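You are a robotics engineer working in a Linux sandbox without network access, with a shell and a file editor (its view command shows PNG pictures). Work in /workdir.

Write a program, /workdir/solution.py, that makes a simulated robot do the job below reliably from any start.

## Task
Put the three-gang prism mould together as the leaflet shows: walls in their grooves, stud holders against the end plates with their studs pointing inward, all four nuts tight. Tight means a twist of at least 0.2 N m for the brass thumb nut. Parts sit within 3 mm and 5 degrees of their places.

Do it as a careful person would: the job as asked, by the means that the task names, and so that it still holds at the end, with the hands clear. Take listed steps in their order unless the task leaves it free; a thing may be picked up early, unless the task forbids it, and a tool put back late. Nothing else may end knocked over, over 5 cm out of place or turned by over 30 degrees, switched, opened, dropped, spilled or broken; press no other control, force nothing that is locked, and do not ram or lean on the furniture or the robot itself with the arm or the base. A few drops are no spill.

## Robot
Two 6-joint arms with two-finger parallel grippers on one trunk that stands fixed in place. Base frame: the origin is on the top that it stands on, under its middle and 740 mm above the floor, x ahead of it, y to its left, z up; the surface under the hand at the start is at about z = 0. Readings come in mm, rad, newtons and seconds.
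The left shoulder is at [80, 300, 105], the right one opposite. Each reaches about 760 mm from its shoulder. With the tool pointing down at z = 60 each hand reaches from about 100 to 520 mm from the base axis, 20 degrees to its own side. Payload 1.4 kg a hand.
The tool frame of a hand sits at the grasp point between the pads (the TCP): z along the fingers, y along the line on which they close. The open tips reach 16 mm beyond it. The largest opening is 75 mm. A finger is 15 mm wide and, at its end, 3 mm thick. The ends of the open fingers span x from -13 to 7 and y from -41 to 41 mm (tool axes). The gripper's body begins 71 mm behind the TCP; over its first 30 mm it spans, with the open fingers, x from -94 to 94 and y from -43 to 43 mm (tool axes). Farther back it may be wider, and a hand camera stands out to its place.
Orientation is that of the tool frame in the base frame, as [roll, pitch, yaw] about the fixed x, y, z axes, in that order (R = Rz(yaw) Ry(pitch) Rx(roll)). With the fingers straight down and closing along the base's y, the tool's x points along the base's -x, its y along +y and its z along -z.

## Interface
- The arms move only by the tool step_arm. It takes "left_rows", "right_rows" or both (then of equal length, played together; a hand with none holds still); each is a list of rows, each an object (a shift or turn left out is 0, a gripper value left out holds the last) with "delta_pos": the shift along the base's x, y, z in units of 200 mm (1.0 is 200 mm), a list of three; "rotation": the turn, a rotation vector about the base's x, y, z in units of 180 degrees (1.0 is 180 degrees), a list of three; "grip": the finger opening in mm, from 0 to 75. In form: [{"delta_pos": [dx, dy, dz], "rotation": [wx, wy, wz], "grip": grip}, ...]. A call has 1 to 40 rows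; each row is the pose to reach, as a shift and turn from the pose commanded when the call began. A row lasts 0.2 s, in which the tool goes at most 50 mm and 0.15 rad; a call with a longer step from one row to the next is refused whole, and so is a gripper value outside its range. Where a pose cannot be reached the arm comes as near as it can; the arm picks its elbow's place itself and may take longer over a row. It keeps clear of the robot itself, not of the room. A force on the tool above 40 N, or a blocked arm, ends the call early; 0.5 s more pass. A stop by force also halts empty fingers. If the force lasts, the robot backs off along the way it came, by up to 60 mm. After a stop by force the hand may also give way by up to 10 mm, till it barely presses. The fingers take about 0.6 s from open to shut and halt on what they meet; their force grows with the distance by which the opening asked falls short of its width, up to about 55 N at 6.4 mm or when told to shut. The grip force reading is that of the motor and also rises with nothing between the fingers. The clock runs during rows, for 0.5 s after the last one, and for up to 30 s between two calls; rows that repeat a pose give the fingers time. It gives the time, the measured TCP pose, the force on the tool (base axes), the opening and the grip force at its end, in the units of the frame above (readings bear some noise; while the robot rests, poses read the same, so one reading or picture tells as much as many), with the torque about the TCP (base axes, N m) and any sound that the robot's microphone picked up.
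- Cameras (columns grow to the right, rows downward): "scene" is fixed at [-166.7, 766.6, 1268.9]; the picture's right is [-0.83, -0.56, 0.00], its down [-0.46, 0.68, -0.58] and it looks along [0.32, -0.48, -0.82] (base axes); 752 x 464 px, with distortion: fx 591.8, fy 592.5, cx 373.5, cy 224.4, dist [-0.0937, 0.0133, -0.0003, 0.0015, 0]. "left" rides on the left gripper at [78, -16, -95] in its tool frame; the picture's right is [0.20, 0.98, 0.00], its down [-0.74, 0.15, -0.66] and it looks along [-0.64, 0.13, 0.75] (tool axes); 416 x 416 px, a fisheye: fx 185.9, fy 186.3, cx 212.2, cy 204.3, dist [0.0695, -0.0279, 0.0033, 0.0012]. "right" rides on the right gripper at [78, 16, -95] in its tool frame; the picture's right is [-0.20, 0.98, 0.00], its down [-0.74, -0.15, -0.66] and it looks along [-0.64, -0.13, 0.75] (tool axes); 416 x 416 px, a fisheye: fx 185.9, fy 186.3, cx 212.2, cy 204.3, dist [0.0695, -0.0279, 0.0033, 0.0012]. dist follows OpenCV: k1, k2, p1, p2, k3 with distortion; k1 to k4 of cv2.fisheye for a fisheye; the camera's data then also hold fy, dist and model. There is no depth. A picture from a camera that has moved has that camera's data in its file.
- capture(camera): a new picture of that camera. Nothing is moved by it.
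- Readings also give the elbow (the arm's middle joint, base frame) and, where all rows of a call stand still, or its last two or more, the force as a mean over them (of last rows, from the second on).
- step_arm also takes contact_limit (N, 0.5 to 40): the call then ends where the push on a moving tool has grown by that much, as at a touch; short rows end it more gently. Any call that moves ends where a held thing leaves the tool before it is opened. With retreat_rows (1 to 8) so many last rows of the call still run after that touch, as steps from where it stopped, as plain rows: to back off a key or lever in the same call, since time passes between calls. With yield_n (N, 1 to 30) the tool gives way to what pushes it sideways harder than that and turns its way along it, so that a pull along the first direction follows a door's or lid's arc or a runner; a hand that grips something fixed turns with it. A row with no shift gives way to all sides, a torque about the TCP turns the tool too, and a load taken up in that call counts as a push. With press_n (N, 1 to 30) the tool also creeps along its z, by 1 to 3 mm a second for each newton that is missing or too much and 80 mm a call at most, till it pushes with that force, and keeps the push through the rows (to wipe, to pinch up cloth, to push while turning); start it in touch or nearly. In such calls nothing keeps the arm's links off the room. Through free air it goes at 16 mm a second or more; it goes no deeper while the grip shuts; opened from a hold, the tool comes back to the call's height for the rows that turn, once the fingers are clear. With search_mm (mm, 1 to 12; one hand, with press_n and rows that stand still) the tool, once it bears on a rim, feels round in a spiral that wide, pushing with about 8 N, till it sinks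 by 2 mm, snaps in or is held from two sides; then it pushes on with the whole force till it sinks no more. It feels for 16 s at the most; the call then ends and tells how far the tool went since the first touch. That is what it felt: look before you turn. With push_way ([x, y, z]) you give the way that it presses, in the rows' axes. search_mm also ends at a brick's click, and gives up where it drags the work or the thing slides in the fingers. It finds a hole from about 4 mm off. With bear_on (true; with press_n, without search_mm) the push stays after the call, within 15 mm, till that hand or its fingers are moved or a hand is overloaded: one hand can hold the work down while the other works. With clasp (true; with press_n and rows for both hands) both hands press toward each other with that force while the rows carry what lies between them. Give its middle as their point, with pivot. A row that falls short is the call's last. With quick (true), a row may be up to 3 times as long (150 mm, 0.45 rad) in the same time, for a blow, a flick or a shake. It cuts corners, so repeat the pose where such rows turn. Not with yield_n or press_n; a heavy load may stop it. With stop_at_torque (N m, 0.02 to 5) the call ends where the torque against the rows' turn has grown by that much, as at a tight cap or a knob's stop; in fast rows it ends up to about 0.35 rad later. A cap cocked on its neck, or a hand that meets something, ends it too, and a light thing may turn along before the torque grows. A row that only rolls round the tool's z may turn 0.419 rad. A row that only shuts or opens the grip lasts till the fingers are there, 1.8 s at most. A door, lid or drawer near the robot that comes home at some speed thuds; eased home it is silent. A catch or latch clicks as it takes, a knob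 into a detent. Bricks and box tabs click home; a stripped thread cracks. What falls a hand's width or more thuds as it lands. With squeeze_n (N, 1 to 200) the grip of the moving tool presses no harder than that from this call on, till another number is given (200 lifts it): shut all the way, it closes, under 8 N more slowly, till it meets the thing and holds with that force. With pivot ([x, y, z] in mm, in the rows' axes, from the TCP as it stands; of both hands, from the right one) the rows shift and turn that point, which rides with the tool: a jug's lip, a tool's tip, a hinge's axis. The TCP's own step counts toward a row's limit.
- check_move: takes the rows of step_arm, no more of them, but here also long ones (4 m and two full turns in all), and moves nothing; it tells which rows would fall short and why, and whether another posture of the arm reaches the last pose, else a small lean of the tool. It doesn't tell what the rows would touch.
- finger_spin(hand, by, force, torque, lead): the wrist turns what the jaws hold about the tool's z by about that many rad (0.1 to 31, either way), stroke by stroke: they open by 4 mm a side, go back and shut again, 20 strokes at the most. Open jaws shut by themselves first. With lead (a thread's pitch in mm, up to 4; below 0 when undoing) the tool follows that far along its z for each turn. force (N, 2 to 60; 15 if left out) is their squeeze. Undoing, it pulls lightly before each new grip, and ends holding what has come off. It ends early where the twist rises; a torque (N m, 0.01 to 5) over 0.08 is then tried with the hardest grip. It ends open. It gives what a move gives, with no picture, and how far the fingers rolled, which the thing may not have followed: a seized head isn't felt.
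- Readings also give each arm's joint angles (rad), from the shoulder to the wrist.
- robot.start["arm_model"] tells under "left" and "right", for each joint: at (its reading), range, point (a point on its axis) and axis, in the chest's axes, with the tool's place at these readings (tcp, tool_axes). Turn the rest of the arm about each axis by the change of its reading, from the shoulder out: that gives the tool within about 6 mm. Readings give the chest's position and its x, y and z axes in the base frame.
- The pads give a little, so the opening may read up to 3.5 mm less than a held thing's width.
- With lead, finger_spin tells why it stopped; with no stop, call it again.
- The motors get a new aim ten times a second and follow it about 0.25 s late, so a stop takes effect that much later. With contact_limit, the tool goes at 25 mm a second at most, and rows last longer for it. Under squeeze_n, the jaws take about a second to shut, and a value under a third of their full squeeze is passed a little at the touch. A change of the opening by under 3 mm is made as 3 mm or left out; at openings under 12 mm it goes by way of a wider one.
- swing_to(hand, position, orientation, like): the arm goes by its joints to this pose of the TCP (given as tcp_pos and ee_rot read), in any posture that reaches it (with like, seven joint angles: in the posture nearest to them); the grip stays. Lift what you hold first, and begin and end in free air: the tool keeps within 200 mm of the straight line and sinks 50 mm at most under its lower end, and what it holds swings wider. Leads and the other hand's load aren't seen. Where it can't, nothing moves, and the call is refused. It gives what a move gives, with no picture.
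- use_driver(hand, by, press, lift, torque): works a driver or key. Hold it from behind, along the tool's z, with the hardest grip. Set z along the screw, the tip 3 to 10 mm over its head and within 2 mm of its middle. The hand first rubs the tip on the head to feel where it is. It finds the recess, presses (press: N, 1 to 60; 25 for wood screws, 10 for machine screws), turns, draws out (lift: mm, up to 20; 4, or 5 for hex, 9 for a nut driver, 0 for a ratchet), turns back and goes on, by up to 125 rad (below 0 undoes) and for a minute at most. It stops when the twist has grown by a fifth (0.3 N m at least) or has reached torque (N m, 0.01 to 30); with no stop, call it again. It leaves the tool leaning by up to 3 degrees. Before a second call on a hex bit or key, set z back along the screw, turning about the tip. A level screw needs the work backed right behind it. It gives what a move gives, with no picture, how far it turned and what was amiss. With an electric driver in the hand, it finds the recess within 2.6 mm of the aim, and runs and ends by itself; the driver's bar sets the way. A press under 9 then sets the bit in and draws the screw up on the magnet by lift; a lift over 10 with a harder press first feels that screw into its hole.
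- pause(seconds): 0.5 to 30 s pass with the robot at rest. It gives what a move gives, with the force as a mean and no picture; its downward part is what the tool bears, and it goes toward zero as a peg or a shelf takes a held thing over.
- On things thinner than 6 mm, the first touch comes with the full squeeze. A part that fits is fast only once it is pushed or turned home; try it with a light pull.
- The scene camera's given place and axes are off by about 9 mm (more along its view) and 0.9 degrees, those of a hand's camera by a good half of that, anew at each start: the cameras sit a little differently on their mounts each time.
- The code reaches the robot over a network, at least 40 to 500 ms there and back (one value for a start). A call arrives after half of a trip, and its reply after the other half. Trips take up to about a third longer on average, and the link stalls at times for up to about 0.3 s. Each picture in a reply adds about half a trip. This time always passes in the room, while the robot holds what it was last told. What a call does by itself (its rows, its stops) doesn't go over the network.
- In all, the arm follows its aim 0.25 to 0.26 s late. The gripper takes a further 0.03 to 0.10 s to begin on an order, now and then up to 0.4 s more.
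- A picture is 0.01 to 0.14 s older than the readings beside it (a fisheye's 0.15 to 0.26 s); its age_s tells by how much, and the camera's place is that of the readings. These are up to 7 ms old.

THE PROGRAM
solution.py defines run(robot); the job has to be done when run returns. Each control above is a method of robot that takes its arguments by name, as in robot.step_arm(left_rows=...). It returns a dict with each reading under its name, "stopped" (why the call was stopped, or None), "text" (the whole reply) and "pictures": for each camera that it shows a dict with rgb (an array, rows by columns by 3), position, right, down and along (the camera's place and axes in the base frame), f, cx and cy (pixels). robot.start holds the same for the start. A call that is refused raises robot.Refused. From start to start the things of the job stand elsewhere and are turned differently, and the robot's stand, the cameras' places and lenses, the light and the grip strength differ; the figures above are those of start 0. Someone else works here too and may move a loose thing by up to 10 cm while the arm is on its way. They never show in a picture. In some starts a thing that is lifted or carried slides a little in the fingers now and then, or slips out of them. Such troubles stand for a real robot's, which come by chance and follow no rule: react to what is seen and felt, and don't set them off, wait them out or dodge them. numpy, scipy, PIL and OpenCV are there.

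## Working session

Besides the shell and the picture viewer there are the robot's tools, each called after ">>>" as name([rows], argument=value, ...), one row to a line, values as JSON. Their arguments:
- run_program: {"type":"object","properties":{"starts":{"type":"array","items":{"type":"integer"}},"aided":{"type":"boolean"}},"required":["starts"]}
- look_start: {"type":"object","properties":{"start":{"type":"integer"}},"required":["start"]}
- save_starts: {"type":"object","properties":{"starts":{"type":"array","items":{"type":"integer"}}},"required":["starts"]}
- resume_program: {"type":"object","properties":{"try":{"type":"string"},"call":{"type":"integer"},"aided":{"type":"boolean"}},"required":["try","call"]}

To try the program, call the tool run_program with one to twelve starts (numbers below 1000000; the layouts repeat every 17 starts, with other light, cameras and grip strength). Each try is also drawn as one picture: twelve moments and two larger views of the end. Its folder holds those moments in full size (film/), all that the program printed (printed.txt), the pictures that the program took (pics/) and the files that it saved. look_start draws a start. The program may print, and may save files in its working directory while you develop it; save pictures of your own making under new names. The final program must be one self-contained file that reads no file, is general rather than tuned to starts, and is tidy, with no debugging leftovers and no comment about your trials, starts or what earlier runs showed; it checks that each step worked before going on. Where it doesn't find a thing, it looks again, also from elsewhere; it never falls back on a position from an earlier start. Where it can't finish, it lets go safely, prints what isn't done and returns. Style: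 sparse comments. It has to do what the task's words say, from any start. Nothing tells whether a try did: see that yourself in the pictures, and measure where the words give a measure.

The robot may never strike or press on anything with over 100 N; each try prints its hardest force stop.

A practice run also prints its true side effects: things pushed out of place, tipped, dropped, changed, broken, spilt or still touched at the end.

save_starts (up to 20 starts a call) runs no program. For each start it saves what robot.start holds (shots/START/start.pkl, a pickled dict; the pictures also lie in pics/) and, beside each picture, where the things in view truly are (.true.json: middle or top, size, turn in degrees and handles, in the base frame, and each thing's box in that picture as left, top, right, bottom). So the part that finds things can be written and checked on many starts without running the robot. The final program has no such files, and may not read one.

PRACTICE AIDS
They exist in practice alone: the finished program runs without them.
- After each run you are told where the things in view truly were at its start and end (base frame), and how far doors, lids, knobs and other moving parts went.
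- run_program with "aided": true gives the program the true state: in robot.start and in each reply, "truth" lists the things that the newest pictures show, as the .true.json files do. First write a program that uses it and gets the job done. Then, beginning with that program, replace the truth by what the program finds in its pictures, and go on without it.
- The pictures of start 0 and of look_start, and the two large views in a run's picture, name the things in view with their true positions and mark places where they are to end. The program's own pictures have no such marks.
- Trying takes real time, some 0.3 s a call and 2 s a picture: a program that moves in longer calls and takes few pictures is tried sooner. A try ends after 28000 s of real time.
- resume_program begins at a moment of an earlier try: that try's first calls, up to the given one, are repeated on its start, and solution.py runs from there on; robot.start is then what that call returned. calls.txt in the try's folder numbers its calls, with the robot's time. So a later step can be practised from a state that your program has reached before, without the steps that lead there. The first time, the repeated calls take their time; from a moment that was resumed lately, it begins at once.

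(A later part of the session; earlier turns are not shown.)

```bash
cd /workdir; cat src/c_view.py src/cc_hunt.py
```

```text
# ---------------------------------------------------------------- pictures and edge fitting

def sample(image, uv):
    flat = uv.reshape(-1, 2).astype(np.float32)
    pad = -len(flat) % 512
    grid = np.concatenate([flat, np.zeros((pad, 2), np.float32)]).reshape(-1, 512, 2)
    values = cv2.remap(image, grid, None, cv2.INTER_LINEAR, borderMode=cv2.BORDER_REPLICATE)
    return values.reshape((-1,) + image.shape[2:])[:len(flat)].reshape(uv.shape[:-1] + image.shape[2:])


class View:
    """A picture with its lens, its pose and a mask of the pixels that show the room."""

    def __init__(self, picture):
        self.rgb = np.asarray(picture["rgb"])
        self.fisheye = picture.get("model") == "fisheye"
        self.focal = np.array([picture["f"], picture.get("fy", picture["f"])])
        self.centre = np.array([picture["cx"], picture["cy"]])
        self.dist = np.array(picture.get("dist", np.zeros(5)), float)
        u, _, vt = np.linalg.svd(np.stack([picture["right"], picture["down"], picture["along"]], 1))
        self.pose = frame(picture["position"], u @ vt)
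        h, w = self.rgb.shape[:2]
        self.mask = np.zeros((h, w), np.uint8)
        self.mask[3:-3, 3:-3] = 1
        if self.fisheye:
            v, u = np.mgrid[:h, :w]
            self.mask &= np.hypot(u - self.centre[0], v - self.centre[1]) < 1.13 * self.focal[0]
        self.clear, self.open, self.hand = self.mask, self.mask, []
        self.image = self.rgb.astype(np.float32)
        self.fields, self.colours = {}, {}

    def project(self, P):
        """Pixels of points given in the camera's frame."""
        x, y, z, k = P[..., 0], P[..., 1], P[..., 2], self.dist
        if self.fisheye:
            r = np.hypot(x, y) + 1e-9
            angle = np.minimum(np.arctan2(r, z), 1.6)
            t = angle * angle
            scale = angle * (1 + t * (k[0] + t * (k[1] + t * (k[2] + t * k[3])))) / r
            return np.stack([x * scale, y * scale], -1) * self.focal + self.centre
        a, b = np.clip(x / np.maximum(z, 1), -1.2, 1.2), np.clip(y / np.maximum(z, 1), -1.2, 1.2)
        t = a * a + b * b
        scale = 1 + t * (k[0] + t * (k[1] + t * k[4]))
        return np.stack([a * scale + 2 * k[2] * a * b + k[3] * (t + 2 * a * a),
                         b * scale + 2 * k[3] * a * b + k[2] * (t + 2 * b * b)], -1) * self.focal + self.centre

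    def pixels(self, points):
        return self.project(apply(inv(self.pose), points))

    def rays(self, uv):
        """Unit directions, in the camera's frame, of pixels."""
        uv = np.asarray(uv, float)
        guess = (uv - self.centre) / self.focal
        for _ in range(8):
            r = np.linalg.norm(guess, axis=-1, keepdims=True) + 1e-9
            ray = np.concatenate([guess * np.sin(r) / r, np.cos(r)] if self.fisheye else [guess, np.ones_like(r)], -1)
            guess = guess + (uv - self.project(100 * ray)) / self.focal
        return unit(ray)

    def shows(self, uv, mask):
        h, w = mask.shape
        u, v = np.rint(uv[..., 0]).astype(int), np.rint(uv[..., 1]).astype(int)
        return mask[np.clip(v, 0, h - 1), np.clip(u, 0, w - 1)] > 0

    def sees(self, points):
        """Which points lie in the picture and not behind the hand."""
        P = apply(inv(self.pose), points)
        uv = self.project(P)
        seen = self.shows(uv, self.mask) & (P[:, 2] > 0)
        for planes in self.hand:
            doubt = np.flatnonzero(seen & ~self.shows(uv, self.clear))
            rate = P[doubt] @ planes[:, :3].T
            t = (1.2 - planes[:, 3]) / np.where(np.abs(rate) < 1e-9, 1e-9, rate)
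            enter, leave = np.where(rate < 0, t, 0).max(1), np.where(rate < 0, 1, t).min(1)
            seen[doubt] = enter > np.minimum(leave, 1)
        return seen

    def field(self, blur):
        """Thinned edges as vectors at twice their angle, spread by a blur."""
        if not self.fields:
            image = cv2.GaussianBlur(self.image, (0, 0), 0.8)
            gx, gy = [steps(cv2.Sobel(image, -1, dx, 1 - dx, scale=1 / 8), image) for dx in (1, 0)]
            xx, xy, yy = np.sum(gx * gx, -1), np.sum(gx * gy, -1), np.sum(gy * gy, -1)
            level = cv2.blur(image.mean(-1), (9, 9)) / 100 + 0.2
            strength, angle = np.sqrt(np.hypot(xx - yy, 2 * xy) / level), np.arctan2(2 * xy, xx - yy)
            grid = np.stack(np.meshgrid(*[np.arange(n, dtype=np.float32) for n in strength.shape[::-1]]), -1)
            across = np.stack([np.cos(angle / 2), np.sin(angle / 2)], -1)
            ridge = np.maximum(*[cv2.remap(strength, grid + s * across, None, cv2.INTER_LINEAR) for s in (-1, 1)]) <= strength
            self.fields[0] = (clearness(strength) * ridge * self.mask)[..., None] * np.stack([np.cos(angle), np.sin(angle)], -1)
        if blur not in self.fields:
            self.fields[blur] = cv2.GaussianBlur(self.fields[0], (0, 0), blur) * (2.5 * blur)
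        return self.fields[blur]

    def colour(self, material):
        """From 0 to 1, how well each pixel shows this material."""
        if not self.colours:
            r, g, b = np.moveaxis(np.log(cv2.GaussianBlur(self.image, (0, 0), 0.8) + 6), -1, 0)
            lit = self.mask > 0
            warm, yellow = r - b, g - 0.46 * r - 0.54 * b
            warm, yellow = warm - np.percentile(warm[lit], 15), yellow - np.median(yellow[lit])
            grey, top = ramp(warm, 0.48, 0.22) * ramp(warm, -0.4, -0.2), np.median(np.r_[warm[lit & (warm > 0.3)], 0.6])
            self.colours = dict(steel=grey, blue=ramp(warm, -0.2, -0.45), brass=ramp(yellow, 0.09, 0.2) * ramp(warm, 0.3, 0.5),
                                wood=ramp(warm - top, 0.03, 0.2), white=grey * ramp(g - np.median(g[lit]), 0.15, 0.45))
        return self.colours[material].astype(np.float32)

    def match(self, blur, uv, normal):
        """How well the picture shows edges with these normals at these pixels: about 1 on a clear edge."""
        found = sample(self.field(blur), uv)
        return np.minimum(found[..., 0] * (normal[..., 0] ** 2 - normal[..., 1] ** 2) + found[..., 1] * 2 * normal[..., 0] * normal[..., 1], 1)


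def steps(change, colour):
    """A change of colour, weighted so that a change of tint counts more than one of light."""
    light = change.mean(-1, keepdims=True)
    return np.concatenate([light, 1.15 * (change - light * colour / (colour.mean(-1, keepdims=True) + 5))], -1)


def clearness(strength):
    return strength ** 2 / (strength ** 2 + 4.0 ** 2)


class Edges:
    """The edges of some parts as a view should show them, and the steps in colour found across them."""
    STEP = 0.5

    def __init__(self, view, parts, others, pivot):
        eye = view.pose[:3, 3]
        columns = []
        for shape, T in parts:
            P, tangent, tags, weight = shape.edges_from(apply(inv(T), eye))
            columns.append((apply(T, P), tangent @ T[:3, :3].T, tags, weight))
        P, tangent, tags, weight = [np.concatenate(c) for c in zip(*columns)]
        keep = view.sees(P)
        for shape, T in list(parts) + list(others):
            if len(shape.boxes):
                keep[keep] = ~blocked(apply(inv(T), P[keep]), apply(inv(T), eye), shape.boxes)
        P, tangent, tags = P[keep], tangent[keep], tags[keep]
        uv = view.pixels(P)
        slope = np.stack([view.pixels(P + 0.01 * e) - uv for e in (X, Y, Z)], -1) / 0.01
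        along = np.einsum("nij,nj->ni", slope, tangent)
        stretch = np.linalg.norm(along, axis=1)
        along = unit(along)
        normal = along[:, ::-1] * (1, -1)
        self.view, self.points, self.tags, self.uv, self.normal, self.stretch = view, P, tags, uv, normal, stretch
        self.motion = np.concatenate([slope, np.cross((P - pivot)[:, None], slope)], -1)
        self.jacobian = np.einsum("ni,nij->nj", normal, self.motion)
        self.offsets = np.arange(-5, 5.01, self.STEP)
        if not len(P):
            self.strength = np.zeros((0, len(self.offsets)))
            self.weight = np.zeros(0)
            return
        line = uv[:, None] + self.offsets[:, None] * normal[:, None]
        spread = np.clip(stretch, 0.7, 1.5)[:, None, None] * along[:, None]
        spread[tags == "hole"] *= 0.5
        profile = sum(sample(view.image, line + s * spread) for s in (-1, 0, 1)) / 3
        profile = cv2.GaussianBlur(profile, (7, 1), 1.0)
        change = steps(np.gradient(profile, self.STEP, axis=1), profile)
        level = np.sqrt(profile.mean(-1).mean(-1, keepdims=True) / 100 + 0.2)
        self.strength = np.linalg.norm(change, axis=-1) / level * view.shows(line, view.mask)
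        self.weight = weight[keep] * np.clip(stretch * 1.2, 0.05, 1) * self.apart()

    def apart(self):
        """Low for samples that run too close beside another edge to be told from it."""
        _, near = cKDTree(self.uv).query(self.uv, [k + 1 for k in range(min(14, len(self.uv)))])
        d = self.uv[near] - self.uv[:, None]
        across = np.abs(np.sum(d * self.normal[:, None], -1))
        beside = np.sum(d * d, -1) - across ** 2 < (2.2 * np.maximum(self.stretch, 0.5)[:, None]) ** 2
        beside &= (np.abs(np.sum(self.normal[near] * self.normal[:, None], -1)) > 0.8) & (across > 0.45)
        nearest = np.where(beside, across, 9).min(1)
        return np.clip((nearest - 1.5) / 2.5, 0.1, 1)

    def peaks(self, count=4):
        """Offsets and strengths of the strongest steps across each sample."""
        s = self.strength
        mid, left, right = s[:, 1:-1], s[:, :-2], s[:, 2:]
        height = np.where((mid >= left) & (mid > right) & (left > 0) & (right > 0), mid, 0)
        place = self.offsets[1:-1] + self.STEP * 0.5 * (left - right) / np.minimum(left - 2 * mid + right, -1e-6)
        best = np.argsort(-height, 1)[:, :count]
        return np.take_along_axis(place, best, 1), np.take_along_axis(height, best, 1)


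def search(edges, spread, rng):
    """Distinct nudges from a normal prior, best first, that lay the edges on those of their pictures."""
    n = spread.shape[1]
    total = sum(e.weight.sum() for e in edges)
    picks = [(e, rng.choice(len(e.uv), 1 + int(160 * e.weight.sum() / total), p=e.weight / e.weight.sum())) for e in edges if len(e.uv)]
    J = np.concatenate([e.jacobian[i] for e, i in picks]) @ spread
    metric = J.T @ J / len(J)

    def score(tries, blur):
        found = [e.view.match(blur, e.uv[i] + (tries @ (e.motion[i] @ spread).reshape(-1, n).T).reshape(len(tries), -1, 2), e.normal[i])
                 for e, i in picks]
        return np.concatenate(found, 1).mean(1) - 0.005 * np.sum(tries * tries, 1)

    size = np.sqrt(np.trace(metric))
    blurs = [b for b in (6.0, 3.5, 2.0) if b < size / 2.2] + [1.2, 1.2, 1.2]
    kept = rng.normal(size=(int(np.clip(150 * size, 400, 2500)), n)) * 1.2
    kept = kept[np.argsort(-score(kept, blurs[0]))[:40]]
    for blur, count in zip(blurs, np.geomspace(36, 12, len(blurs)).astype(int)):
        stride = np.linalg.cholesky(np.linalg.inv(metric * n / (1.3 * blur) ** 2 + 3 * np.eye(n)))
        tries = kept[:, None] + (rng.normal(size=(len(kept), 24, n)) * np.linspace(0, 1.5, 24)[:, None]) @ stride.T
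        scores = score(tries.reshape(-1, n), blur).reshape(len(kept), -1)
        kept = tries[np.arange(len(kept)), scores.argmax(1)][np.argsort(-scores.max(1))[:count]]
    distinct = []
    for u in kept:
        if all((u - v) @ metric @ (u - v) > 1.0 for v in distinct):
            distinct.append(u)
    return [spread @ u for u in distinct]


class Fit:
    """Moves parts as one body, within a prior given as a 6 x n square root of a covariance, onto a picture's edges."""

    def __init__(self, views, parts, spread, pivot, others=(), seek=3):
        self.pivot, self.spread = np.array(pivot, float), spread
        self.look = lambda: [Edges(v, [(s, self.moved(T)) for s, T in parts], others, self.pivot + self.nudge[:3]) for v in views]
        self.nudge = np.zeros(6)
        self.support = self.seen = 0.0
        self.merit = -1.0
        self.info = np.zeros((6, 6))
        self.edges = self.look()
        if sum(len(e.uv) for e in self.edges) < 8:
            return
        best = dict(vars(self))
        for self.nudge in search(self.edges, spread, np.random.default_rng(0))[:seek] if seek else [self.nudge]:
            if self.settle() and self.merit > best["merit"]:
                best = dict(vars(self))
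            if best["support"] > 0.9:
                break
        vars(self).update(best)

    def settle(self):
        for widths in ((1.6, 1.3, 1.1), (1.0, 0.8, 0.7)):
            self.edges = self.look()
            if sum(len(e.uv) for e in self.edges) < 8:
                return False
            self.refine(widths)
        return True

    def moved(self, T):
        centre = frame(self.pivot)
        return nudged(centre, self.nudge) @ inv(centre) @ T

    def refine(self, widths):
        edges = [e for e in self.edges if len(e.uv)]
        J = np.concatenate([e.jacobian for e in edges])
        weight = np.concatenate([e.weight for e in edges])
        place, height = [np.concatenate(c) for c in zip(*[e.peaks() for e in edges])]
        rows, step = np.arange(len(J)), np.zeros(6)
        A = J @ self.spread
        now = np.linalg.lstsq(self.spread, self.nudge, rcond=None)[0]
        for width in np.repeat(widths, 2):
            miss = place - (J @ step)[:, None]
            trust = clearness(height) / (1 + (miss / width) ** 2) ** 2
            best = np.argmax(trust * (0.5 + height / (height.max(1, keepdims=True) + 1e-6)), 1)
            w = weight * trust[rows, best] / 0.8 ** 2
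            u = np.linalg.solve(A.T @ (w[:, None] * A) + np.eye(len(now)), A.T @ (w * place[rows, best]) - now)
            step = self.spread @ u
        self.nudge = np.r_[self.nudge[:3] + step[:3], rotvec(rot(step[3:]) @ rot(self.nudge[3:]))]
        self.info = J.T @ (w[:, None] * J)
        self.miss = miss[rows, best]
        self.hit = (np.abs(self.miss) < 1.0) * np.clip(height[rows, best] / 2.0 - 0.5, 0, 1)
        self.tags = np.concatenate([e.tags for e in edges])
        self.points = np.concatenate([e.points for e in edges])
        self.weight = weight
        self.seen = weight.sum()
        self.support = weight @ self.hit / self.seen
        self.merit = weight @ (self.hit * clearness(height[rows, best]) * (1 - self.miss ** 2 / 2)) / self.seen - 0.005 * np.sum((now + u) ** 2)


def prior(shift, turn):
    """Independent standard deviations in mm and degrees, each one number or three."""
    sigma = np.r_[np.ones(3) * shift, np.ones(3) * turn * DEG]
    return np.diag(sigma)[:, sigma > 0]


def about(spread, pivot, other):
    """A prior about one pivot as one about another."""
    return np.vstack([spread[:3] + np.cross(spread[3:].T, np.subtract(other, pivot)).T, spread[3:]])


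def joined(*spreads):
    """The prior of the sum of independent nudges."""
    values, vectors = np.linalg.eigh(sum(s @ s.T for s in spreads))
    return (vectors * np.sqrt(np.maximum(values, 0)))[:, values > 1e-10]


def mask_hand(view, mount, opening):
    """Takes the hand's own fingers and body out of the view's mask, and notes how far off they are."""
    hulls = [finger_points(h, side, opening) for h in FINGER_HULLS for side in (-1, 1)] + [np.array(RAIL, float)]
    hulls.append(np.array([(x, y, z) for x in (-75, -12) for y in (-30, 30) for z in (-90, -200)], float))
    hidden = np.zeros_like(view.mask)
    for corners in hulls:
        corners = apply(inv(mount), corners)
        t = np.linspace(0, 1, 4)[:, None, None, None]
        uv = view.project((corners[:, None] * t + corners * (1 - t)).reshape(-1, 3))
        cv2.fillConvexPoly(hidden, cv2.convexHull(np.rint(uv).astype(np.int32)), 1)
        view.hand.append(ConvexHull(corners).equations)
    view.clear = view.mask & (1 - cv2.dilate(hidden, cv2.getStructuringElement(cv2.MORPH_ELLIPSE, (7, 7))))


# ---------------------------------------------------------------- looking for parts all over a picture

COLOURS = dict(base="steel", end="steel", wall="steel", holder="brass", nut="brass", bar="blue", rack="wood", leaflet="white")
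COUNTS = dict(rack=1, end=2, wall=4, holder=6, bar=2, nut=4)
# Turns about its x (degrees) in which a part can lie on a flat top, the usual one first.
RESTS = dict(base=(0,), rack=(0,), leaflet=(60,), end=(0, 90, -90), wall=(0, 90), bar=(0, 90), holder=(0, 90, -48), nut=(0, 90))


def middle_of(kind):
    return np.array((0, 0, SHAPES[kind].boxes[0, 1, 2] / 2))


def corners_of(kind):
    return np.array([c for box in SHAPES[kind].boxes for c in product(*box.T)])


def tinted(kind, T):
    """For a batch of poses, points that show the part's own colour: steel mirrors the table on all but its upper face."""
    shape, middle = SHAPES[kind], middle_of(kind)
    points = 0.65 * (shape.samples[np.linspace(0, len(shape.samples) - 1, 24).astype(int), 0] - middle)
    if kind in ("end", "wall"):
        up = T[..., None, 2, :3]
        points = np.where(np.abs(up) == np.abs(up).max(-1, keepdims=True), np.sign(up) * (90, 5, HEIGHT / 2), points * (1.3, 0.5, 1))
    return apply(T, middle + points)


def rivals(kind, T):
    """The kinds and poses that look much like this one."""
    centre = frame(middle_of(kind))
    flips = [T, T @ centre @ frame(turn=Z * np.pi) @ inv(centre)]
    if kind in ("end", "wall"):
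        return [("wall", T)] + [("end", flip) for flip in flips]
    return [(kind, flip) for flip in flips[:2 if kind == "holder" else 1]]


def hidden(points, view, things):
    """Which points these things hide from the view."""
    return np.any([blocked(apply(inv(T), points), apply(inv(T), view.pose[:3, 3]), shape.boxes) for shape, T in things]
                  + [np.zeros(len(points), bool)], 0)


def share(view, material, points, covers):
    """How far those of the points that are in sight show this material."""
    points = points[view.sees(points) & ~hidden(points, view, covers)]
    return sample(view.colour(material), view.pixels(points)).mean() if len(points) > 1 else 1.0


def blot(view, mask, centres, radii):
    """Clears from the mask what these balls cover."""
    P = apply(inv(view.pose), centres)
    distance = np.linalg.norm(P, axis=1)
    for uv, radius, far, ahead in zip(view.project(P), np.broadcast_to(radii, len(P)), distance, P[:, 2] > 0):
        if ahead and far > 1.3 * radius:
            cv2.circle(mask, tuple(int(c) for c in uv), int(1.05 * view.focal[0] * np.arcsin(radius / far) + 1), 0, -1)
    return mask


class Hunt:
    """Searches one view for the poses of one kind of part. A state is x, y, lift, yaw, pitch and roll of the part's middle."""

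    def __init__(self, view, kind, floor, rng):
        self.view, self.kind, self.floor, self.rng = view, kind, floor, rng
        shape, self.middle = SHAPES[kind], middle_of(kind)
        picks = np.searchsorted(np.cumsum(shape.weights), (np.arange(90) + 0.5) / 90 * shape.weights.sum())
        self.samples = shape.samples[picks].astype(np.float32)
        self.corners = shape.samples[:, 0][ConvexHull(shape.samples[:, 0]).vertices] - self.middle
        self.corners = np.vstack([self.corners] + [rod[1] - self.middle for rod in shape.rods])
        self.size = np.linalg.norm(self.corners, axis=1).max()
        self.colour = view.colour(COLOURS[kind])

    def poses(self, states):
        x, y, lift, yaw, pitch, roll = states.T
        T = np.tile(np.eye(4), (len(states), 1, 1))
        T[:, :3, :3] = axis_turns(Z, yaw) @ axis_turns(Y, pitch) @ axis_turns(X, roll)
        z = self.floor(states[:, :2]) + np.abs(lift) - (T[:, 2, :3] @ self.corners.T).min(1)
        T[:, :3, 3] = np.c_[x, y, z] - T[:, :3, :3] @ self.middle
        return T

    def score(self, states, blur):
        view = self.view
        T = self.poses(states)
        M = (inv(view.pose) @ T).astype(np.float32)
        P = apply(M, self.samples[:, 0])
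        tangent, face, other = [self.samples[:, i] @ np.swapaxes(M[:, :3, :3], 1, 2) for i in (1, 2, 3)]
        sight, uv = -unit(P), view.project(P)
        along = view.project(P + tangent) - uv
        weight = np.clip(np.maximum(np.sum(face * sight, -1), np.sum(other * sight, -1)) / 0.3, 0, 1)
        weight *= np.minimum(np.linalg.norm(along, axis=-1) * np.linalg.norm(P, axis=-1) / view.focal[0], 1) * np.where(face @ view.pose[2, :3] < -0.5, 0.4, 1)
        seen = view.shows(uv, view.open)
        edges = np.sum(weight * seen * view.match(blur, uv, unit(along)[..., ::-1] * (1, -1)), 1) / (np.sum(weight * (0.4 + 0.6 * seen), 1) + 1)
        uv = view.pixels(tinted(self.kind, T))
        seen = view.shows(uv, view.open)
        colour = np.sum(seen * sample(cv2.GaussianBlur(self.colour, (0, 0), blur / 2), uv), 1) / np.sum(0.4 + 0.6 * seen, 1)
        return (edges + 0.15) * (0.25 + colour)

    def seeds(self, count, fresh, rests, wobble):
        """Random states under pixels of the part's colour."""
        view, rng = self.view, self.rng
        chance = self.colour * fresh
        chance = (chance / (cv2.blur(self.colour, (31, 31)) + 0.05) if self.size < 100 else chance).ravel().astype(float)
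        if chance.sum() < 5:
            return np.zeros((0, 6))
        v, u = np.unravel_index(rng.choice(len(chance), count, p=chance / chance.sum()), fresh.shape)
        states = np.zeros((count, 6))
        states[:, 3] = rng.uniform(-np.pi, np.pi, count)
        states[:, [2, 4, 5]] = rng.normal(size=(count, 3)) * wobble
        states[:, 5] += rng.choice(RESTS[self.kind][:rests], count) * DEG
        rays, eye = view.rays(np.c_[u, v]) @ view.pose[:3, :3].T, view.pose[:3, 3]
        under = lambda z: (eye + rays * ((z - eye[2]) / np.minimum(rays[:, 2], -0.01))[:, None])[:, :2]
        states[:, :2] = under(20)
        height = tinted(self.kind, self.poses(states))[np.arange(count), rng.integers(0, 24, count), 2]
        states[:, :2] = under(height if self.size < 100 else apply(self.poses(states), self.middle)[:, 2])
        if self.kind == "leaflet":
            states[:, 3] = np.arctan2(states[:, 1], states[:, 0]) - np.pi / 2 + rng.normal(0, 0.3, count)
        ahead, aside = (220, 330) if self.kind == "base" else (420, 400) if self.kind == "leaflet" else (600, 800)
        return states[(rays[:, 2] < -0.1) & (np.abs(states[:, 0] - 360) < ahead) & (np.abs(states[:, 1]) < aside)]

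    def best(self, states, scores, count, apart):
        """The best states, no two of them alike."""
        order = np.argsort(-scores)[:12 * count]
        marks = apply(self.poses(states[order]), [self.middle, self.middle + self.size * X, self.middle + self.size * Z / 3])
        free, kept = np.ones(len(order), bool), []
        while free.any() and len(kept) < count:
            i = np.argmax(free)
            kept.append(order[i])
            free &= np.linalg.norm(marks - marks[i], axis=-1).max(1) > apart
        return states[kept], scores[kept]

    def run(self, fresh, rests=1, wobble=(0, 0, 0), count=2500):
        """Likely poses with their scores, in the first so many rests, give or take a wobble in lift, pitch and roll."""
        states = self.seeds(count, fresh, rests, wobble)
        if not len(states):
            return []
        pixel = np.median(np.linalg.norm(np.c_[states[:, :2], 0 * states[:, 0]] - self.view.pose[:3, 3], axis=1)) / self.view.focal[0]
        blurs = [b for b in (8.0, 4.0) if b * pixel < self.size / 6] + [2.5, 2.5, 1.5, 1.5, 1.2]
        free = np.r_[1, 1, wobble[0] / 10, 1.5 / self.size, np.sign(wobble[1:]) / (self.size, np.ptp(self.corners[:, 1:], axis=0).max() / 2)]
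        scores = self.score(states, blurs[0])
        for blur, keep in zip(blurs, np.geomspace(50, 14, len(blurs)).astype(int)):
            states, _ = self.best(states, scores, keep, 0.5 * self.size)
            steps = self.rng.normal(size=(len(states), 20, 6)) * free * blur * pixel * np.linspace(0, 1.3, 20)[:, None]
            slide = self.rng.normal(size=steps.shape[:2]) * np.linspace(0, 0.03 * blur * self.size, 20)
            steps[..., :2] += slide[..., None] * np.c_[np.cos(states[:, 3]), np.sin(states[:, 3])][:, None]
            tries = states[:, None] + steps
            scores = self.score(tries.reshape(-1, 6), blur).reshape(len(states), -1)
            states, scores = tries[np.arange(len(states)), scores.argmax(1)], scores.max(1)
        states, scores = self.best(states, scores, 12, 0.25 * self.size)
        return list(zip(scores, self.poses(states)))
```

```bash
cd /workdir; cat src/d_arm.py src/e_plan.py
```

```text
# ---------------------------------------------------------------- one arm

DOWN = np.diag([-1.0, 1.0, -1.0])
STIFFNESS = np.array([80.0, 80.0, 80.0, 10.0, 10.0, 10.0])
FRICTION = np.array([6, 11, 10, 7, 7, 7]) / 1000
# Joint offsets (rad), give of the four loaded joints (rad per N m) and shift of the arm's foot (mm).
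ERROR_MEAN = np.r_[np.zeros(6), 0.0015, 0.008, 0.011, 0.015, np.zeros(3)]
ERROR_SPREAD = np.r_[0.02, 0.02, 0.03, 0.045, 0.035, 0.035, 0.002, 0.004, 0.008, 0.01, 8, 5, 6]


class Trouble(Exception):
    """A step did not work out."""


class Blocked(Trouble):
    """A move was not begun, for want of room."""


def camera_mount(name):
    side = 1 if name == "right" else -1
    along = unit(np.array([-0.643, -0.133 * side, 0.7545]))
    right = np.array([-0.203 * side, 0.979, 0])
    right = unit(right - along * (along @ right))
    return frame((78, 16 * side, -95), np.stack([right, np.cross(along, right), along], 1))


class Arm:
    """Moves an arm by its joints, and corrects its readings by a model of its errors that pictures teach."""

    def __init__(self, robot, name):
        self.robot, self.name = robot, name
        self.side = 1 if name == "left" else -1
        chest = frame(robot.start["chest position"], np.array(robot.start["chest axes"], float).T)
        self.chain = Chain(robot.start["arm_model"][name], chest)
        self.error = ERROR_MEAN.copy()
        self.mount = camera_mount(name)
        self.take(None, None)
        self.view = None
        self.opening = 75.0
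        self.home = self.chain.inverse(frame(self.chain.point[0] * (1, 1, 0), Z * self.side * 0.7) @ frame((138, 0, 180), rot(-0.55 * Y) @ DOWN))[0]
        self.parked = True
        self.note(robot.start)
        self.aim = self.q.copy()

    def note(self, reply):
        read = lambda key: reply[self.name + key]
        pose = frame(read("_tcp_pos"), Rotation.from_euler("xyz", read("_ee_rot")).as_matrix())
        q = np.array(read("_joint angles"), float)[self.chain.used]
        trust = np.repeat((0.0007 / 0.15, 0.0007 / 0.001), 3)
        J = trust[:, None] * self.chain.jacobian(q)
        self.q = q + np.linalg.solve(J.T @ J + np.eye(6), J.T @ (trust * gap(self.chain.forward(q), pose)))
        self.width, self.force = read("_gripper_width"), np.array(read("_contact_force"), float)
        self.reply = reply

    def call(self, control, **arguments):
        try:
            self.note(getattr(self.robot, control)(**arguments))
        except self.robot.Refused as refusal:
            raise Trouble("the %s arm refused a move (%s)" % (self.name, refusal))

    def torques(self, q, own=True):
        """Gravity's torque on each joint (N m) from the load and, if asked, the arm's own weight."""
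        points, axes = self.chain.joints(q)
        tool = self.chain.forward(q)
        weights = [(apply(tool, self.load[1]), self.load[0], 6)]
        if own:
            weights += [(points[..., 1:3, :].mean(-2), 1.2, 2), (points[..., 2:4, :].mean(-2), 1.0, 3), (points[..., 3, :], 0.45, 4),
                        (apply(tool, (-44, 0, -166)), 0.4, 5), (apply(tool, (-35, 0, -100)), 0.9, 6)]
        return sum(np.sum(axes * np.cross(at[..., None, :] - points, -0.00981 * mass * Z), -1) * (np.arange(6) < borne)
                   for at, mass, borne in weights)

    def bend(self, q):
        return self.error[:6] + np.r_[0, self.error[6:10], 0] * self.torques(q)

    def pose(self, q=None):
        """Where the tool truly is at these readings of the joints."""
        q = self.q if q is None else q
        return shifted(self.chain.forward(q + self.bend(q)), self.error[10:])

    def error_slope(self, q):
        J = self.chain.jacobian(q + self.bend(q))
        return np.hstack([J, (J * self.torques(q))[:, 1:5], np.eye(6)[:, :3]])

    def solve(self, T):
        """Joint readings for a batch of tool poses, and the room (rad) that is left to the joints' stops."""
        true, stretch, _ = self.chain.inverse(shifted(T, -self.error[10:]))
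        q = true - self.bend(true - self.bend(true))
        low, high = self.chain.range.T
        low = np.maximum(low, np.where(np.arange(6) == 2, self.chain.straight + 0.2, low))
        room = np.minimum(q - low, high - q).min(-1)
        return q, np.where(stretch > 1, room, stretch / 200 - 0.2)

    def bones(self, q):
        """Points along the turntable, the upper arm, the forearm (eight each) and the wrist."""
        points = np.moveaxis(self.chain.joints(q)[0] + self.error[10:], -2, 0)
        return np.concatenate([np.linspace(a, b, n, axis=-2) for a, b, n in zip(points, points[1:], (8, 8, 8, 3))], -2)

    def body(self):
        """Balls that cover the arm and its hand."""
        bones, hand = self.bones(self.q), hand_balls(self.name, self.opening)
        return np.vstack([bones, apply(self.pose(), hand[:, :3])]), np.r_[np.full(len(bones), 48), hand[:, 3] + 6]

    def aim_for(self, q):
        """The command under which the joints come to these readings with the load."""
        return q - self.torques(q, own=False) / STIFFNESS

    def drag(self, q):
        """How far the joints trail their command by friction."""
        return FRICTION + 0.15 * np.abs(self.aim_for(q) - q)

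    def play(self, aims, grip=None, **options):
        """Commands these joint angles, one to a row; False if the arm fell short or met the torque it was to stop at."""
        if grip is not None:
            self.opening = grip
        aims = np.clip(np.atleast_2d(aims), *(self.chain.range + (0.01, -0.01)).T)
        while len(aims):
            start = self.chain.forward(self.aim)
            steps = np.array([gap(start, T) for T in self.chain.forward(aims[:40])])
            for step, before in zip(steps[1:, 3:], steps[:, 3:]):
                step -= 2 * np.pi * unit(step) * (np.linalg.norm(step - before) > np.pi)
            rows = [dict(delta_pos=list(d[:3] / 200), rotation=list(d[3:] / np.pi)) for d in steps]
            if grip is not None:
                rows[0]["grip"] = float(grip)
            self.call("step_arm", **{self.name + "_rows": rows}, **options)
            self.aim, aims = aims[len(steps) - 1], aims[len(steps):]
            stopped = self.reply["stopped"]
            if stopped or "out of reach" in self.reply["text"]:
                self.anchor(self.aim_for(self.q))
                if stopped and "stop_at_torque" not in options:
                    raise Trouble(stopped)
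                return False
        return True

    def glide(self, aims, speed=200.0, rest=0, **options):
        """Commands a path through these joint angles that starts and ends gently (speed in mm/s)."""
        knots = np.vstack([self.aim, aims])
        t = np.linspace(0, len(knots) - 1, 20 * len(knots))
        path = np.stack([np.interp(t, np.arange(len(knots)), column) for column in knots.T], 1)
        poses = self.chain.forward(path)
        shift = np.linalg.norm(np.diff(poses[:, :3, 3], axis=0), axis=1)
        turn = np.linalg.norm(np.diff(poses[:, :3, :3], axis=0), axis=(1, 2)) / np.sqrt(2)
        length = np.r_[0, np.cumsum(np.maximum(shift, 310 * turn) + 1e-9)]
        count = int(np.ceil(length[-1] / (0.2 * speed))) + (2 if length[-1] > 0.2 * speed else 0)
        pace = np.minimum(1, np.minimum(np.arange(count) + 0.6, np.arange(count)[::-1] + 0.6) / 2)
        marks = np.cumsum(pace) / pace.sum() * length[-1]
        rows = np.stack([np.interp(marks, length, column) for column in path.T], 1)
        return self.play(np.vstack([rows] + [rows[-1]] * rest), **options)

    def anchor(self, aim):
        """Gives an absolute command, after a call that has moved the command by itself."""
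        self.aim = np.clip(aim, *(self.chain.range + (0.01, -0.01)).T)
        T = self.chain.forward(self.aim)
        self.call("swing_to", hand=self.name, position=list(T[:3, 3]), like=list(self.reply[self.name + "_joint angles"]),
                  orientation=list(Rotation.from_matrix(T[:3, :3]).as_euler("xyz")))

    def press(self, aims, force):
        """Commands these joint angles while pushing down, and then rests on what it has met."""
        self.play(aims, press_n=force, push_way=[0, 0, -1])
        self.anchor(self.q)

    def grip(self, opening, squeeze=200):
        self.play(self.aim, opening, squeeze_n=squeeze)

    def take(self, part, held):
        """Notes what the hand carries, and its pose in the tool's frame."""
        self.part, self.held, self.taken = part, held, held
        self.load = (KINDS[part.kind].mass, apply(held, middle_of(part.kind))) if part else (0.0, np.zeros(3))

    def look(self):
        view = View(self.robot.capture(camera=self.name)["pictures"][self.name])
        view.pose = self.pose() @ self.mount
        mask_hand(view, self.mount, self.width)
        self.view = view
        return view


# ---------------------------------------------------------------- room to move, grasps

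def hand_balls(name, opening):
    """Centres and radii of balls that cover the hand, in the tool's frame."""
    levels = [(16.5, -5, 2.3), (11, -10, 3.3), (5, -16, 4.4), (-3, -23, 5.8), (-11, -30, 7.3), (-20, -38, 11), (-30, -46, 15),
              (-40, -55, 19), (-50, -64, 23)]
    finger = [(x, t, z) for z, far, thick in levels for x in np.linspace(far, 6.4, int((6.4 - far) / 7) + 2) for t in (0, thick)]
    balls = [np.c_[finger_points(finger, side, opening), np.zeros(len(finger))] for side in (-1, 1)]
    y = camera_mount(name)[1, 3]
    body = [(x, y, -74, 18) for x in (-82, -60, -38, -14) for y in (-33, -11, 11, 33)]
    body += [(80, y, -100, 28), (50, 0.7 * y, -115, 18), (20, 0.4 * y, -125, 18), (-44, 0, -110, 42), (-44, 0, -155, 42), (-44, 0, -205, 62)]
    return np.vstack(balls + [body])


def part_balls(kind, radius):
    """Balls of this radius over a part's boxes."""
    grids = [np.stack(np.meshgrid(*[np.linspace(a, b, int((b - a) / 13) + 2) for a, b in box.T]), -1).reshape(-1, 3)
             for box in SHAPES[kind].boxes]
    points = np.vstack(grids)
    return np.c_[points, np.full(len(points), radius)]


def clearance(centres, radii, obstacles, floor=True):
    """For each set of balls in a batch, the least distance (up to 30 mm) to the table and the obstacles."""
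    least = np.minimum((centres[..., 2] - radii).min(-1), 30) if floor else np.full(centres.shape[:-2], 30.0)
    flat, radii = centres.reshape(-1, 3), np.broadcast_to(radii, centres.shape[:-1]).ravel()
    owner = np.repeat(np.arange(least.size), centres.shape[-2])
    least = np.array(least).ravel()
    low, high = flat.min(0) - 95, flat.max(0) + 95
    for boxes, T in obstacles:
        corners = apply(T, boxes.mean((0, 1))) + np.outer((-1, 1), np.abs(T[:3, :3]) @ np.ptp(boxes, axis=(0, 1)))
        if (corners[0] > high).any() or (corners[1] < low).any():
            continue
        local = apply(inv(T), flat)
        outside = np.maximum(boxes[:, 0].min(0) - local, local - boxes[:, 1].max(0)).max(1)
        near = np.flatnonzero(outside - radii < least[owner])
        d = np.maximum(boxes[:, 0] - local[near, None], local[near, None] - boxes[:, 1])
        distance = np.linalg.norm(np.maximum(d, 0), axis=-1) + np.minimum(d.max(-1), 0)
        np.minimum.at(least, owner[near], distance.min(1) - radii[near])
    return least.reshape(centres.shape[:-2])


def room_for(balls, poses, obstacles, floor=True):
    return clearance(apply(poses, balls[:, :3]), balls[:, 3], obstacles, floor)


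def grasps(top, tips, tilts, shifts=(0,), yaws=(0,)):
    """Tool poses that close along an upright part's y with the fingertips at these heights, and what each costs."""
    corners = finger_points(FINGER_OUTLINE[1:4] + [(6.4, 0, 16.4)], 1, 0)
    poses, costs = [], []
    for tip, yaw, tilt, shift in product(tips, yaws, tilts, shifts):
        R = rot(Y * tilt * DEG) @ DOWN
        pad = R @ (0, 0, 6 if tip < 15 else 11)
        poses.append(frame(turn=Z * yaw * DEG) @ frame((shift - pad[0], 0, tip - (corners @ R.T)[:, 2].min()), R))
        costs.append((tilt / 20) ** 2 + abs(shift) / 8 + (tip - tips[0]) / 6)
    sighted = apply(np.array(poses), camera_mount("left")[:3, 3])[:, 2] > top + 36
    return np.array(poses)[sighted], np.array(costs)[sighted]


def holder_grasps():
    """Grasps by the faces, and slanting ones by the edges that serve to stand up a holder that lies on its back."""
    faces, edges = grasps(39, (28,), TILTS, (-5, 0, 5), (0, 180)), grasps(8, (2,), (-52, -45, -38, 38, 45, 52), yaws=(90, 270))
    return np.concatenate([faces[0], inv(frame((0, 19.5, 4), 90 * DEG * X)) @ edges[0]]), np.r_[faces[1], edges[1]]


class Kind:
    """How a kind of part is handled: its name, its mass (kg), its width between the pads, how deep it goes into its seat,
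    its grasps, and the turns (degrees) that leave it looking the same."""

    def __init__(self, name, mass, width, depth, holds, *turns):
        self.name, self.mass, self.depth = name, mass, depth
        self.grasps, self.costs = holds
        self.widths = np.where(np.abs(self.grasps[:, 1, 1]) > 0.5, width, 39)
        self.turns = np.array([np.eye(3)] + [rot(v * DEG) for v in turns])


TILTS = range(-42, 43, 6)
FLIPS = (180 * X, 180 * Y, 180 * Z)
KINDS = dict(end=Kind("end plate", 0.70, 14, 58, grasps(40, (12, 21), TILTS, (0, -9, 9, -18, 18), (0, 180)), 180 * Y),
             wall=Kind("wall", 0.57, 10, 40, grasps(40, (12, 21), TILTS, (0, -9, 9, -18, 18)), *FLIPS),
             holder=Kind("stud holder", 0.11, 8, 40, holder_grasps(), 90 * Y, 180 * Y, 270 * Y),
             bar=Kind("clamp bar", 0.40, 30, 18, grasps(10, (2.5,), range(-24, 25, 6), (0, -8, 8)), *FLIPS),
             nut=Kind("thumb nut", 0.07, 26, 8, grasps(16, (4,), range(-48, 49, 6)), *[a * Z for a in range(20, 360, 20)]))


def twins(kind, pose):
    """The poses that look the same as this one and stand as nearly upright as any of them."""
    poses = np.array([pose @ frame(middle_of(kind), R) @ frame(-middle_of(kind)) for R in KINDS[kind].turns])
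    return poses[poses[:, 2, 2] > poses[:, 2, 2].max() - 0.1]


def seats(kind):
    """The places of a kind of part, in the base plate's frame."""
    if kind == "end":
        return [flat_pose(s * STUD_X, 0, PLATE, s * np.pi / 2) for s in (1, -1)]
    if kind == "wall":
        return [flat_pose(0, y, PLATE, 0) for y in GROOVES]
    if kind == "holder":
        return [flat_pose(s * (STUD_X - 11), y, PLATE, s * np.pi / 2) for s in (1, -1) for y in BAYS]
    if kind == "bar":
        return [flat_pose(s * STUD_X, 0, PLATE + HEIGHT, np.pi / 2) for s in (1, -1)]
    return [flat_pose(x, y, PLATE + HEIGHT + BAR, 0) for x in (STUD_X, -STUD_X) for y in (STUD_Y, -STUD_Y)]


def hold_costs(arm, tools, obstacles, lift, opening):
    """How awkward each of these tool poses is, also when lifted; infinite where it cannot be taken."""
    stack = np.stack([tools, shifted(tools, Z * lift)])
    room = arm.solve(stack)[1].min(0)
    costs = np.where(room > 0.05, 0.1 / np.maximum(room, 0.05), np.inf)
    opening = np.broadcast_to(opening, costs.shape)
    for width in np.unique(opening) if obstacles is not None else ():
        good = np.isfinite(costs) & (opening == width)
        if good.any():
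            clear = room_for(hand_balls(arm.name, width), stack[:, good], obstacles).min(0)
            costs[good] += np.where(clear > 1.2, 3 / np.maximum(clear, 1.2), np.inf)
    return costs
```

```bash
cd /workdir; cat src/f_bench.py
```

```text
# ---------------------------------------------------------------- the bench: what stands where, and how to get about

class Part:
    def __init__(self, kind, pose):
        self.kind, self.pose, self.shape = kind, pose, SHAPES[kind]
        self.seat = None


POSTS = np.array([[(-45, -45, 0), (45, 45, 900)]] + [box for y in (-300, 300) for box in (
    [(20, y - 45, 0), (110, y + 45, 150)], [(22, y - 102, 0), (98, y + 102, 20)])], float)
PARTITION = np.array([[(-900, 85, 0), (900, 300, 900)]], float)
ARM_SLACK = prior((2, 2, 1.5), 0.6)


def slab(height):
    return np.array([[(-200, -900, 0), (1000, 900, height)]], float), np.eye(4)


class Bench:
    def __init__(self, robot):
        self.robot = robot
        self.arms = [Arm(robot, "left"), Arm(robot, "right")]
        self.parts = []
        self.base = self.leaflet = None
        self.sightings, self.views = [], []
        self.fixtures = [(POSTS, np.eye(4))]
        self.unseen = [slab(50)]
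        self.hints = []
        self.rng = np.random.default_rng(0)

    def obstacles(self, *skip):
        return self.fixtures + self.unseen + [(p.shape.boxes, p.pose) for p in self.parts if p not in skip]

    def scenery(self, *skip):
        return [(p.shape, p.pose) for p in self.parts if p not in skip]

    def mould(self):
        return [self.base] + [p for p in self.parts if p.seat is not None]

    def look(self, arm=None):
        """A picture from a hand's camera or the scene's, with a mask of what the robot leaves open."""
        view = arm.look() if arm else View(self.robot.capture(camera="scene")["pictures"]["scene"])
        view.open = view.clear.copy()
        for other in self.arms:
            if other.part:
                other.part.pose = other.pose() @ other.held
            centres, radii = other.body()
            count = 16 if other is arm else None
            blot(view, view.open, centres[:count], radii[:count])
        return view

    def balls(self, arm):
        balls = hand_balls(arm.name, arm.opening)
        if arm.part:
            held = part_balls(arm.part.kind, 0)
            balls = np.vstack([balls, np.c_[apply(arm.held, held[:, :3]), held[:, 3]]])
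        return balls

    def elbow_room(self, arm, q):
        """For each posture, the least gap of the arm to the mast and the partition, and of the hand to its own arm."""
        bones = arm.bones(q)
        hand = hand_balls(arm.name, arm.opening)[-22:]
        own = np.linalg.norm(apply(arm.pose(q), hand[:, :3])[:, :, None] - bones[:, None, 4:15], axis=-1) - hand[:, 3:] - 42
        return np.minimum(clearance(bones[:, 8:], 40, [(POSTS[:1], np.eye(4))] + self.fixtures[1:]), own.min((1, 2)))

    def raised(self, arm, q, height):
        """A posture with the tool straight above where it is, or else with the arm lifted from the shoulder."""
        T = arm.pose(q)
        rise = max(0.0, height - T[2, 3])
        up, room = arm.solve(shifted(T, Z * rise))
        return up if room > 0.05 else q + np.eye(6)[1] * rise / arm.chain.jacobian(q)[2, 1]

    def travel(self, arm, goal, speed=200.0):
        """Takes the hand to these joint readings on a way that keeps clear of everything."""
        for other in self.arms:
            if other is not arm and not other.parked:
                self.park(other)
        self.route(arm, goal, speed)

    def route(self, arm, goal, speed=200.0):
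        start, balls, obstacles = arm.q, self.balls(arm), self.obstacles(arm.part)
        ways = [[start, goal]]
        for pull in (0, 0.5, 1):
            for height in (100, 130, 170) if pull == 0 else (130,):
                ups = [self.raised(arm, q, height) for q in (start, goal)]
                pulled = [q + pull * (arm.home - q) * (0, 1, 1, 1, 0, 0) for q in ups]
                ways.append([start, ups[0]] + (pulled if pull else []) + [ups[1], goal])
        room = lambda q: np.minimum(room_for(balls, arm.pose(q), obstacles), self.elbow_room(arm, q) + 18)
        ends = room(np.array([start, goal]))
        best = (-np.inf, None)
        for way in ways:
            path = np.vstack([np.linspace(a, b, 2 + int(np.abs(b - a).max() / 0.04)) for a, b in zip(way, way[1:])])
            poses = arm.pose(path)
            away = [np.linalg.norm(apply(poses, balls[::9, :3]) - apply(poses[i], balls[::9, :3]), axis=-1).max(-1) for i in (0, -1)]
            need = np.minimum(18, np.minimum(*[end - 1.5 + 0.15 * d for end, d in zip(ends, away)]))
            spare = (room(path) - need).min()
            best = max(best, (spare, way), key=lambda entry: entry[0])
            if spare > 0:
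                break
        log("route", arm.name, len(best[1]), best[0])  # dbg
        if best[0] < -8:
            raise Blocked("there is no free way for the %s hand" % arm.name)
        arm.parked = False
        way = [q for q, before in zip(best[1][1:], best[1]) if np.abs(q - before).max() > 1e-3]
        for q in way:
            lead = arm.drag(q) * np.sign(q - arm.q) * (np.abs(q - arm.q) > 0.002)
            arm.glide(arm.aim_for(q) + lead, speed, rest=int(q is way[-1]))

    def park(self, arm):
        self.route(arm, arm.home)
        arm.parked = True

    def viewpoints(self, arm, target, distances, count, margin=29):
        """Random postures, clear of everything, in which the hand's camera has the target well in view."""
        rng, foot = self.rng, arm.chain.point[0]
        heading = np.arctan2(*(target - foot)[1::-1])
        R = (axis_turns(Z, heading) @ axis_turns(Y, rng.uniform(-0.75, 0.2, count)) @ axis_turns(X, rng.normal(0, 0.2, count))
             @ axis_turns(Z, rng.uniform(-1.8, 1.8, count)) @ DOWN)
        ray = unit(np.c_[rng.normal(0, 0.15, count), rng.uniform(-0.75, -0.2, count), np.ones(count)])
        sight = apply(arm.mount, ray * rng.uniform(*distances, (count, 1)))
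        tools = np.tile(np.eye(4), (count, 1, 1))
        tools[:, :3, :3], tools[:, :3, 3] = R, target - (R @ sight[..., None])[..., 0]
        q, room = arm.solve(tools)
        good = np.flatnonzero(room > 0.12)
        if len(good):
            good = good[(room_for(self.balls(arm), tools[good], self.obstacles(arm.part)) >= margin) & (self.elbow_room(arm, q[good]) > 15)]
        return q[good], tools[good]

    def in_view(self, arm, tools, points):
        """Which points the hand's camera would show from each of these poses of the tool."""
        eyes = tools @ arm.mount
        return arm.view.shows(arm.view.project((points - eyes[:, None, :3, 3]) @ eyes[:, :3, :3]), arm.view.clear)

    def visit(self, arm, postures):
        """Goes to the first of these postures that has a free way to it, and gives its number."""
        for i, posture in enumerate(postures[:6]):
            try:
                self.travel(arm, posture)
                return i
            except Blocked:
                continue

    # ------------------------------------------------------------ calibration

    def find_mount(self, arm):
        """Where the camera sits on the hand, from the outline of the open fingers."""
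        nominal = camera_mount(arm.name)
        view = View(self.robot.capture(camera=arm.name)["pictures"][arm.name])
        view.pose = nominal
        spread = joined(prior(3.5, 0.3), np.r_[6 * nominal[:3, 2], 0, 0, 0][:, None])
        for widen in (1, 2):
            fit = Fit([view], [(finger_shape(arm.width), np.eye(4))], spread * np.repeat((widen, 1), 3)[:, None], (0, 0, 0), seek=8)
            log("mount", arm.name, fit.nudge[:3], fit.support)  # dbg
            if fit.support > 0.85:
                arm.mount, arm.view = inv(fit.moved(np.eye(4))) @ nominal, view
                mask_hand(view, arm.mount, arm.width)
                return True
        return False

    def sight_base(self, arm, spread):
        view, tool = self.look(arm), arm.pose()
        fit = Fit([view], [(self.base.shape, self.base.pose)], spread, tool[:3, 3], self.scenery(self.base), seek=5)
        show("calib", view, fit)  # dbg
        if fit.support > 0.7 and fit.seen > 50:
            self.note_base(arm, view, fit.moved(self.base.pose), 3 * np.linalg.inv(fit.info + np.linalg.inv(4 * spread @ spread.T)))

    def note_base(self, arm, view, seen, noise):
        slack = arm.chain.jacobian(arm.q) * (0.0015, 0.0015, 0.002, 0.004, 0.004, 0.004)
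        noise = noise + slack @ slack.T + prior(0.3, 0.1) ** 2
        self.sightings.append((arm, arm.q, inv(seen) @ arm.pose(), np.linalg.inv(np.linalg.cholesky(noise))))
        self.views.append(view)
        self.adjust()

    def adjust(self):
        """The arms' errors and the base plate's place that best explain all sightings of the plate."""
        spread = np.r_[ERROR_SPREAD, ERROR_SPREAD, 30, 30, 0.1]
        mean = np.r_[ERROR_MEAN, ERROR_MEAN, self.base.pose[:2, 3], yaw_of(self.base.pose)]
        state = np.r_[self.arms[0].error, self.arms[1].error, mean[26:]]
        for _ in range(3):
            rows, misses = [np.diag(1 / spread)], [(mean - state) / spread]
            for arm, q, tool, whiten in self.sightings:
                T = self.base.pose @ tool
                miss = whiten @ gap(arm.pose(q), T)
                slope = np.zeros((6, 29))
                first = 13 * self.arms.index(arm)
                slope[:, first:first + 13] = arm.error_slope(q)
                slope[:, 26:] = -about(np.eye(6)[:, [0, 1, 5]], self.base.pose[:3, 3], T[:3, 3])
                trust = 1 / np.sqrt(1 + miss @ miss / 30) if len(self.sightings) > 3 else 1
                rows.append(trust * whiten @ slope)
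                misses.append(trust * miss)
            state = state + np.linalg.lstsq(np.vstack(rows) * spread, np.concatenate(misses), rcond=None)[0] * spread
            self.arms[0].error, self.arms[1].error = state[:13], state[13:26]
            self.base.pose = flat_pose(state[26], state[27], 0, state[28])
        for view, (arm, _, tool, _) in zip(self.views, self.sightings):
            view.pose = self.base.pose @ tool @ arm.mount
        log("adjust", np.array([np.linalg.norm(m) for m in misses[1:]]).round(1))  # dbg

    def calibrate(self, arm, wanted=8):
        """Looks at the base plate from postures that tell most about the arm's errors."""
        known = np.eye(13)
        for attempt in range(2 * wanted):
            done = sum(s[0] is arm for s in self.sightings)
            if done >= wanted:
                break
            postures, tools = self.viewpoints(arm, self.base.pose[:3, 3], (190, 300) if done else (260, 340), 600)
            shown = self.in_view(arm, tools, apply(self.base.pose, self.base.shape.samples[::9, 0] * (1.15, 1.15, 1))).mean(1)
            postures = postures[np.argsort(-shown)[:max(3, len(shown) * (done + 1) // (done + 4))]]
            postures = self.rng.permutation(postures)[:60]
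            slopes = np.array([np.linalg.solve(prior(1, 0.3), arm.error_slope(q)) * ERROR_SPREAD for q in postures])
            order = np.argsort([0.3 * np.abs(q - arm.q).max() - np.linalg.slogdet(known + s.T @ s)[1] for q, s in zip(postures, slopes)])
            taken = self.visit(arm, postures[order])
            if taken is not None:
                known += slopes[order[taken]].T @ slopes[order[taken]]
                self.sight_base(arm, prior(14, 2.5) if done < 2 else prior(6, 1.8) if done < 4 else prior(3, 1))
        log("error", arm.name, arm.error[:10] * 1000, arm.error[10:], self.base.pose[:2, 3], yaw_of(self.base.pose) / DEG)  # dbg
        if sum(s[0] is arm for s in self.sightings) < wanted / 2:
            raise Trouble("the %s hand's camera does not make out the base plate" % arm.name)
```

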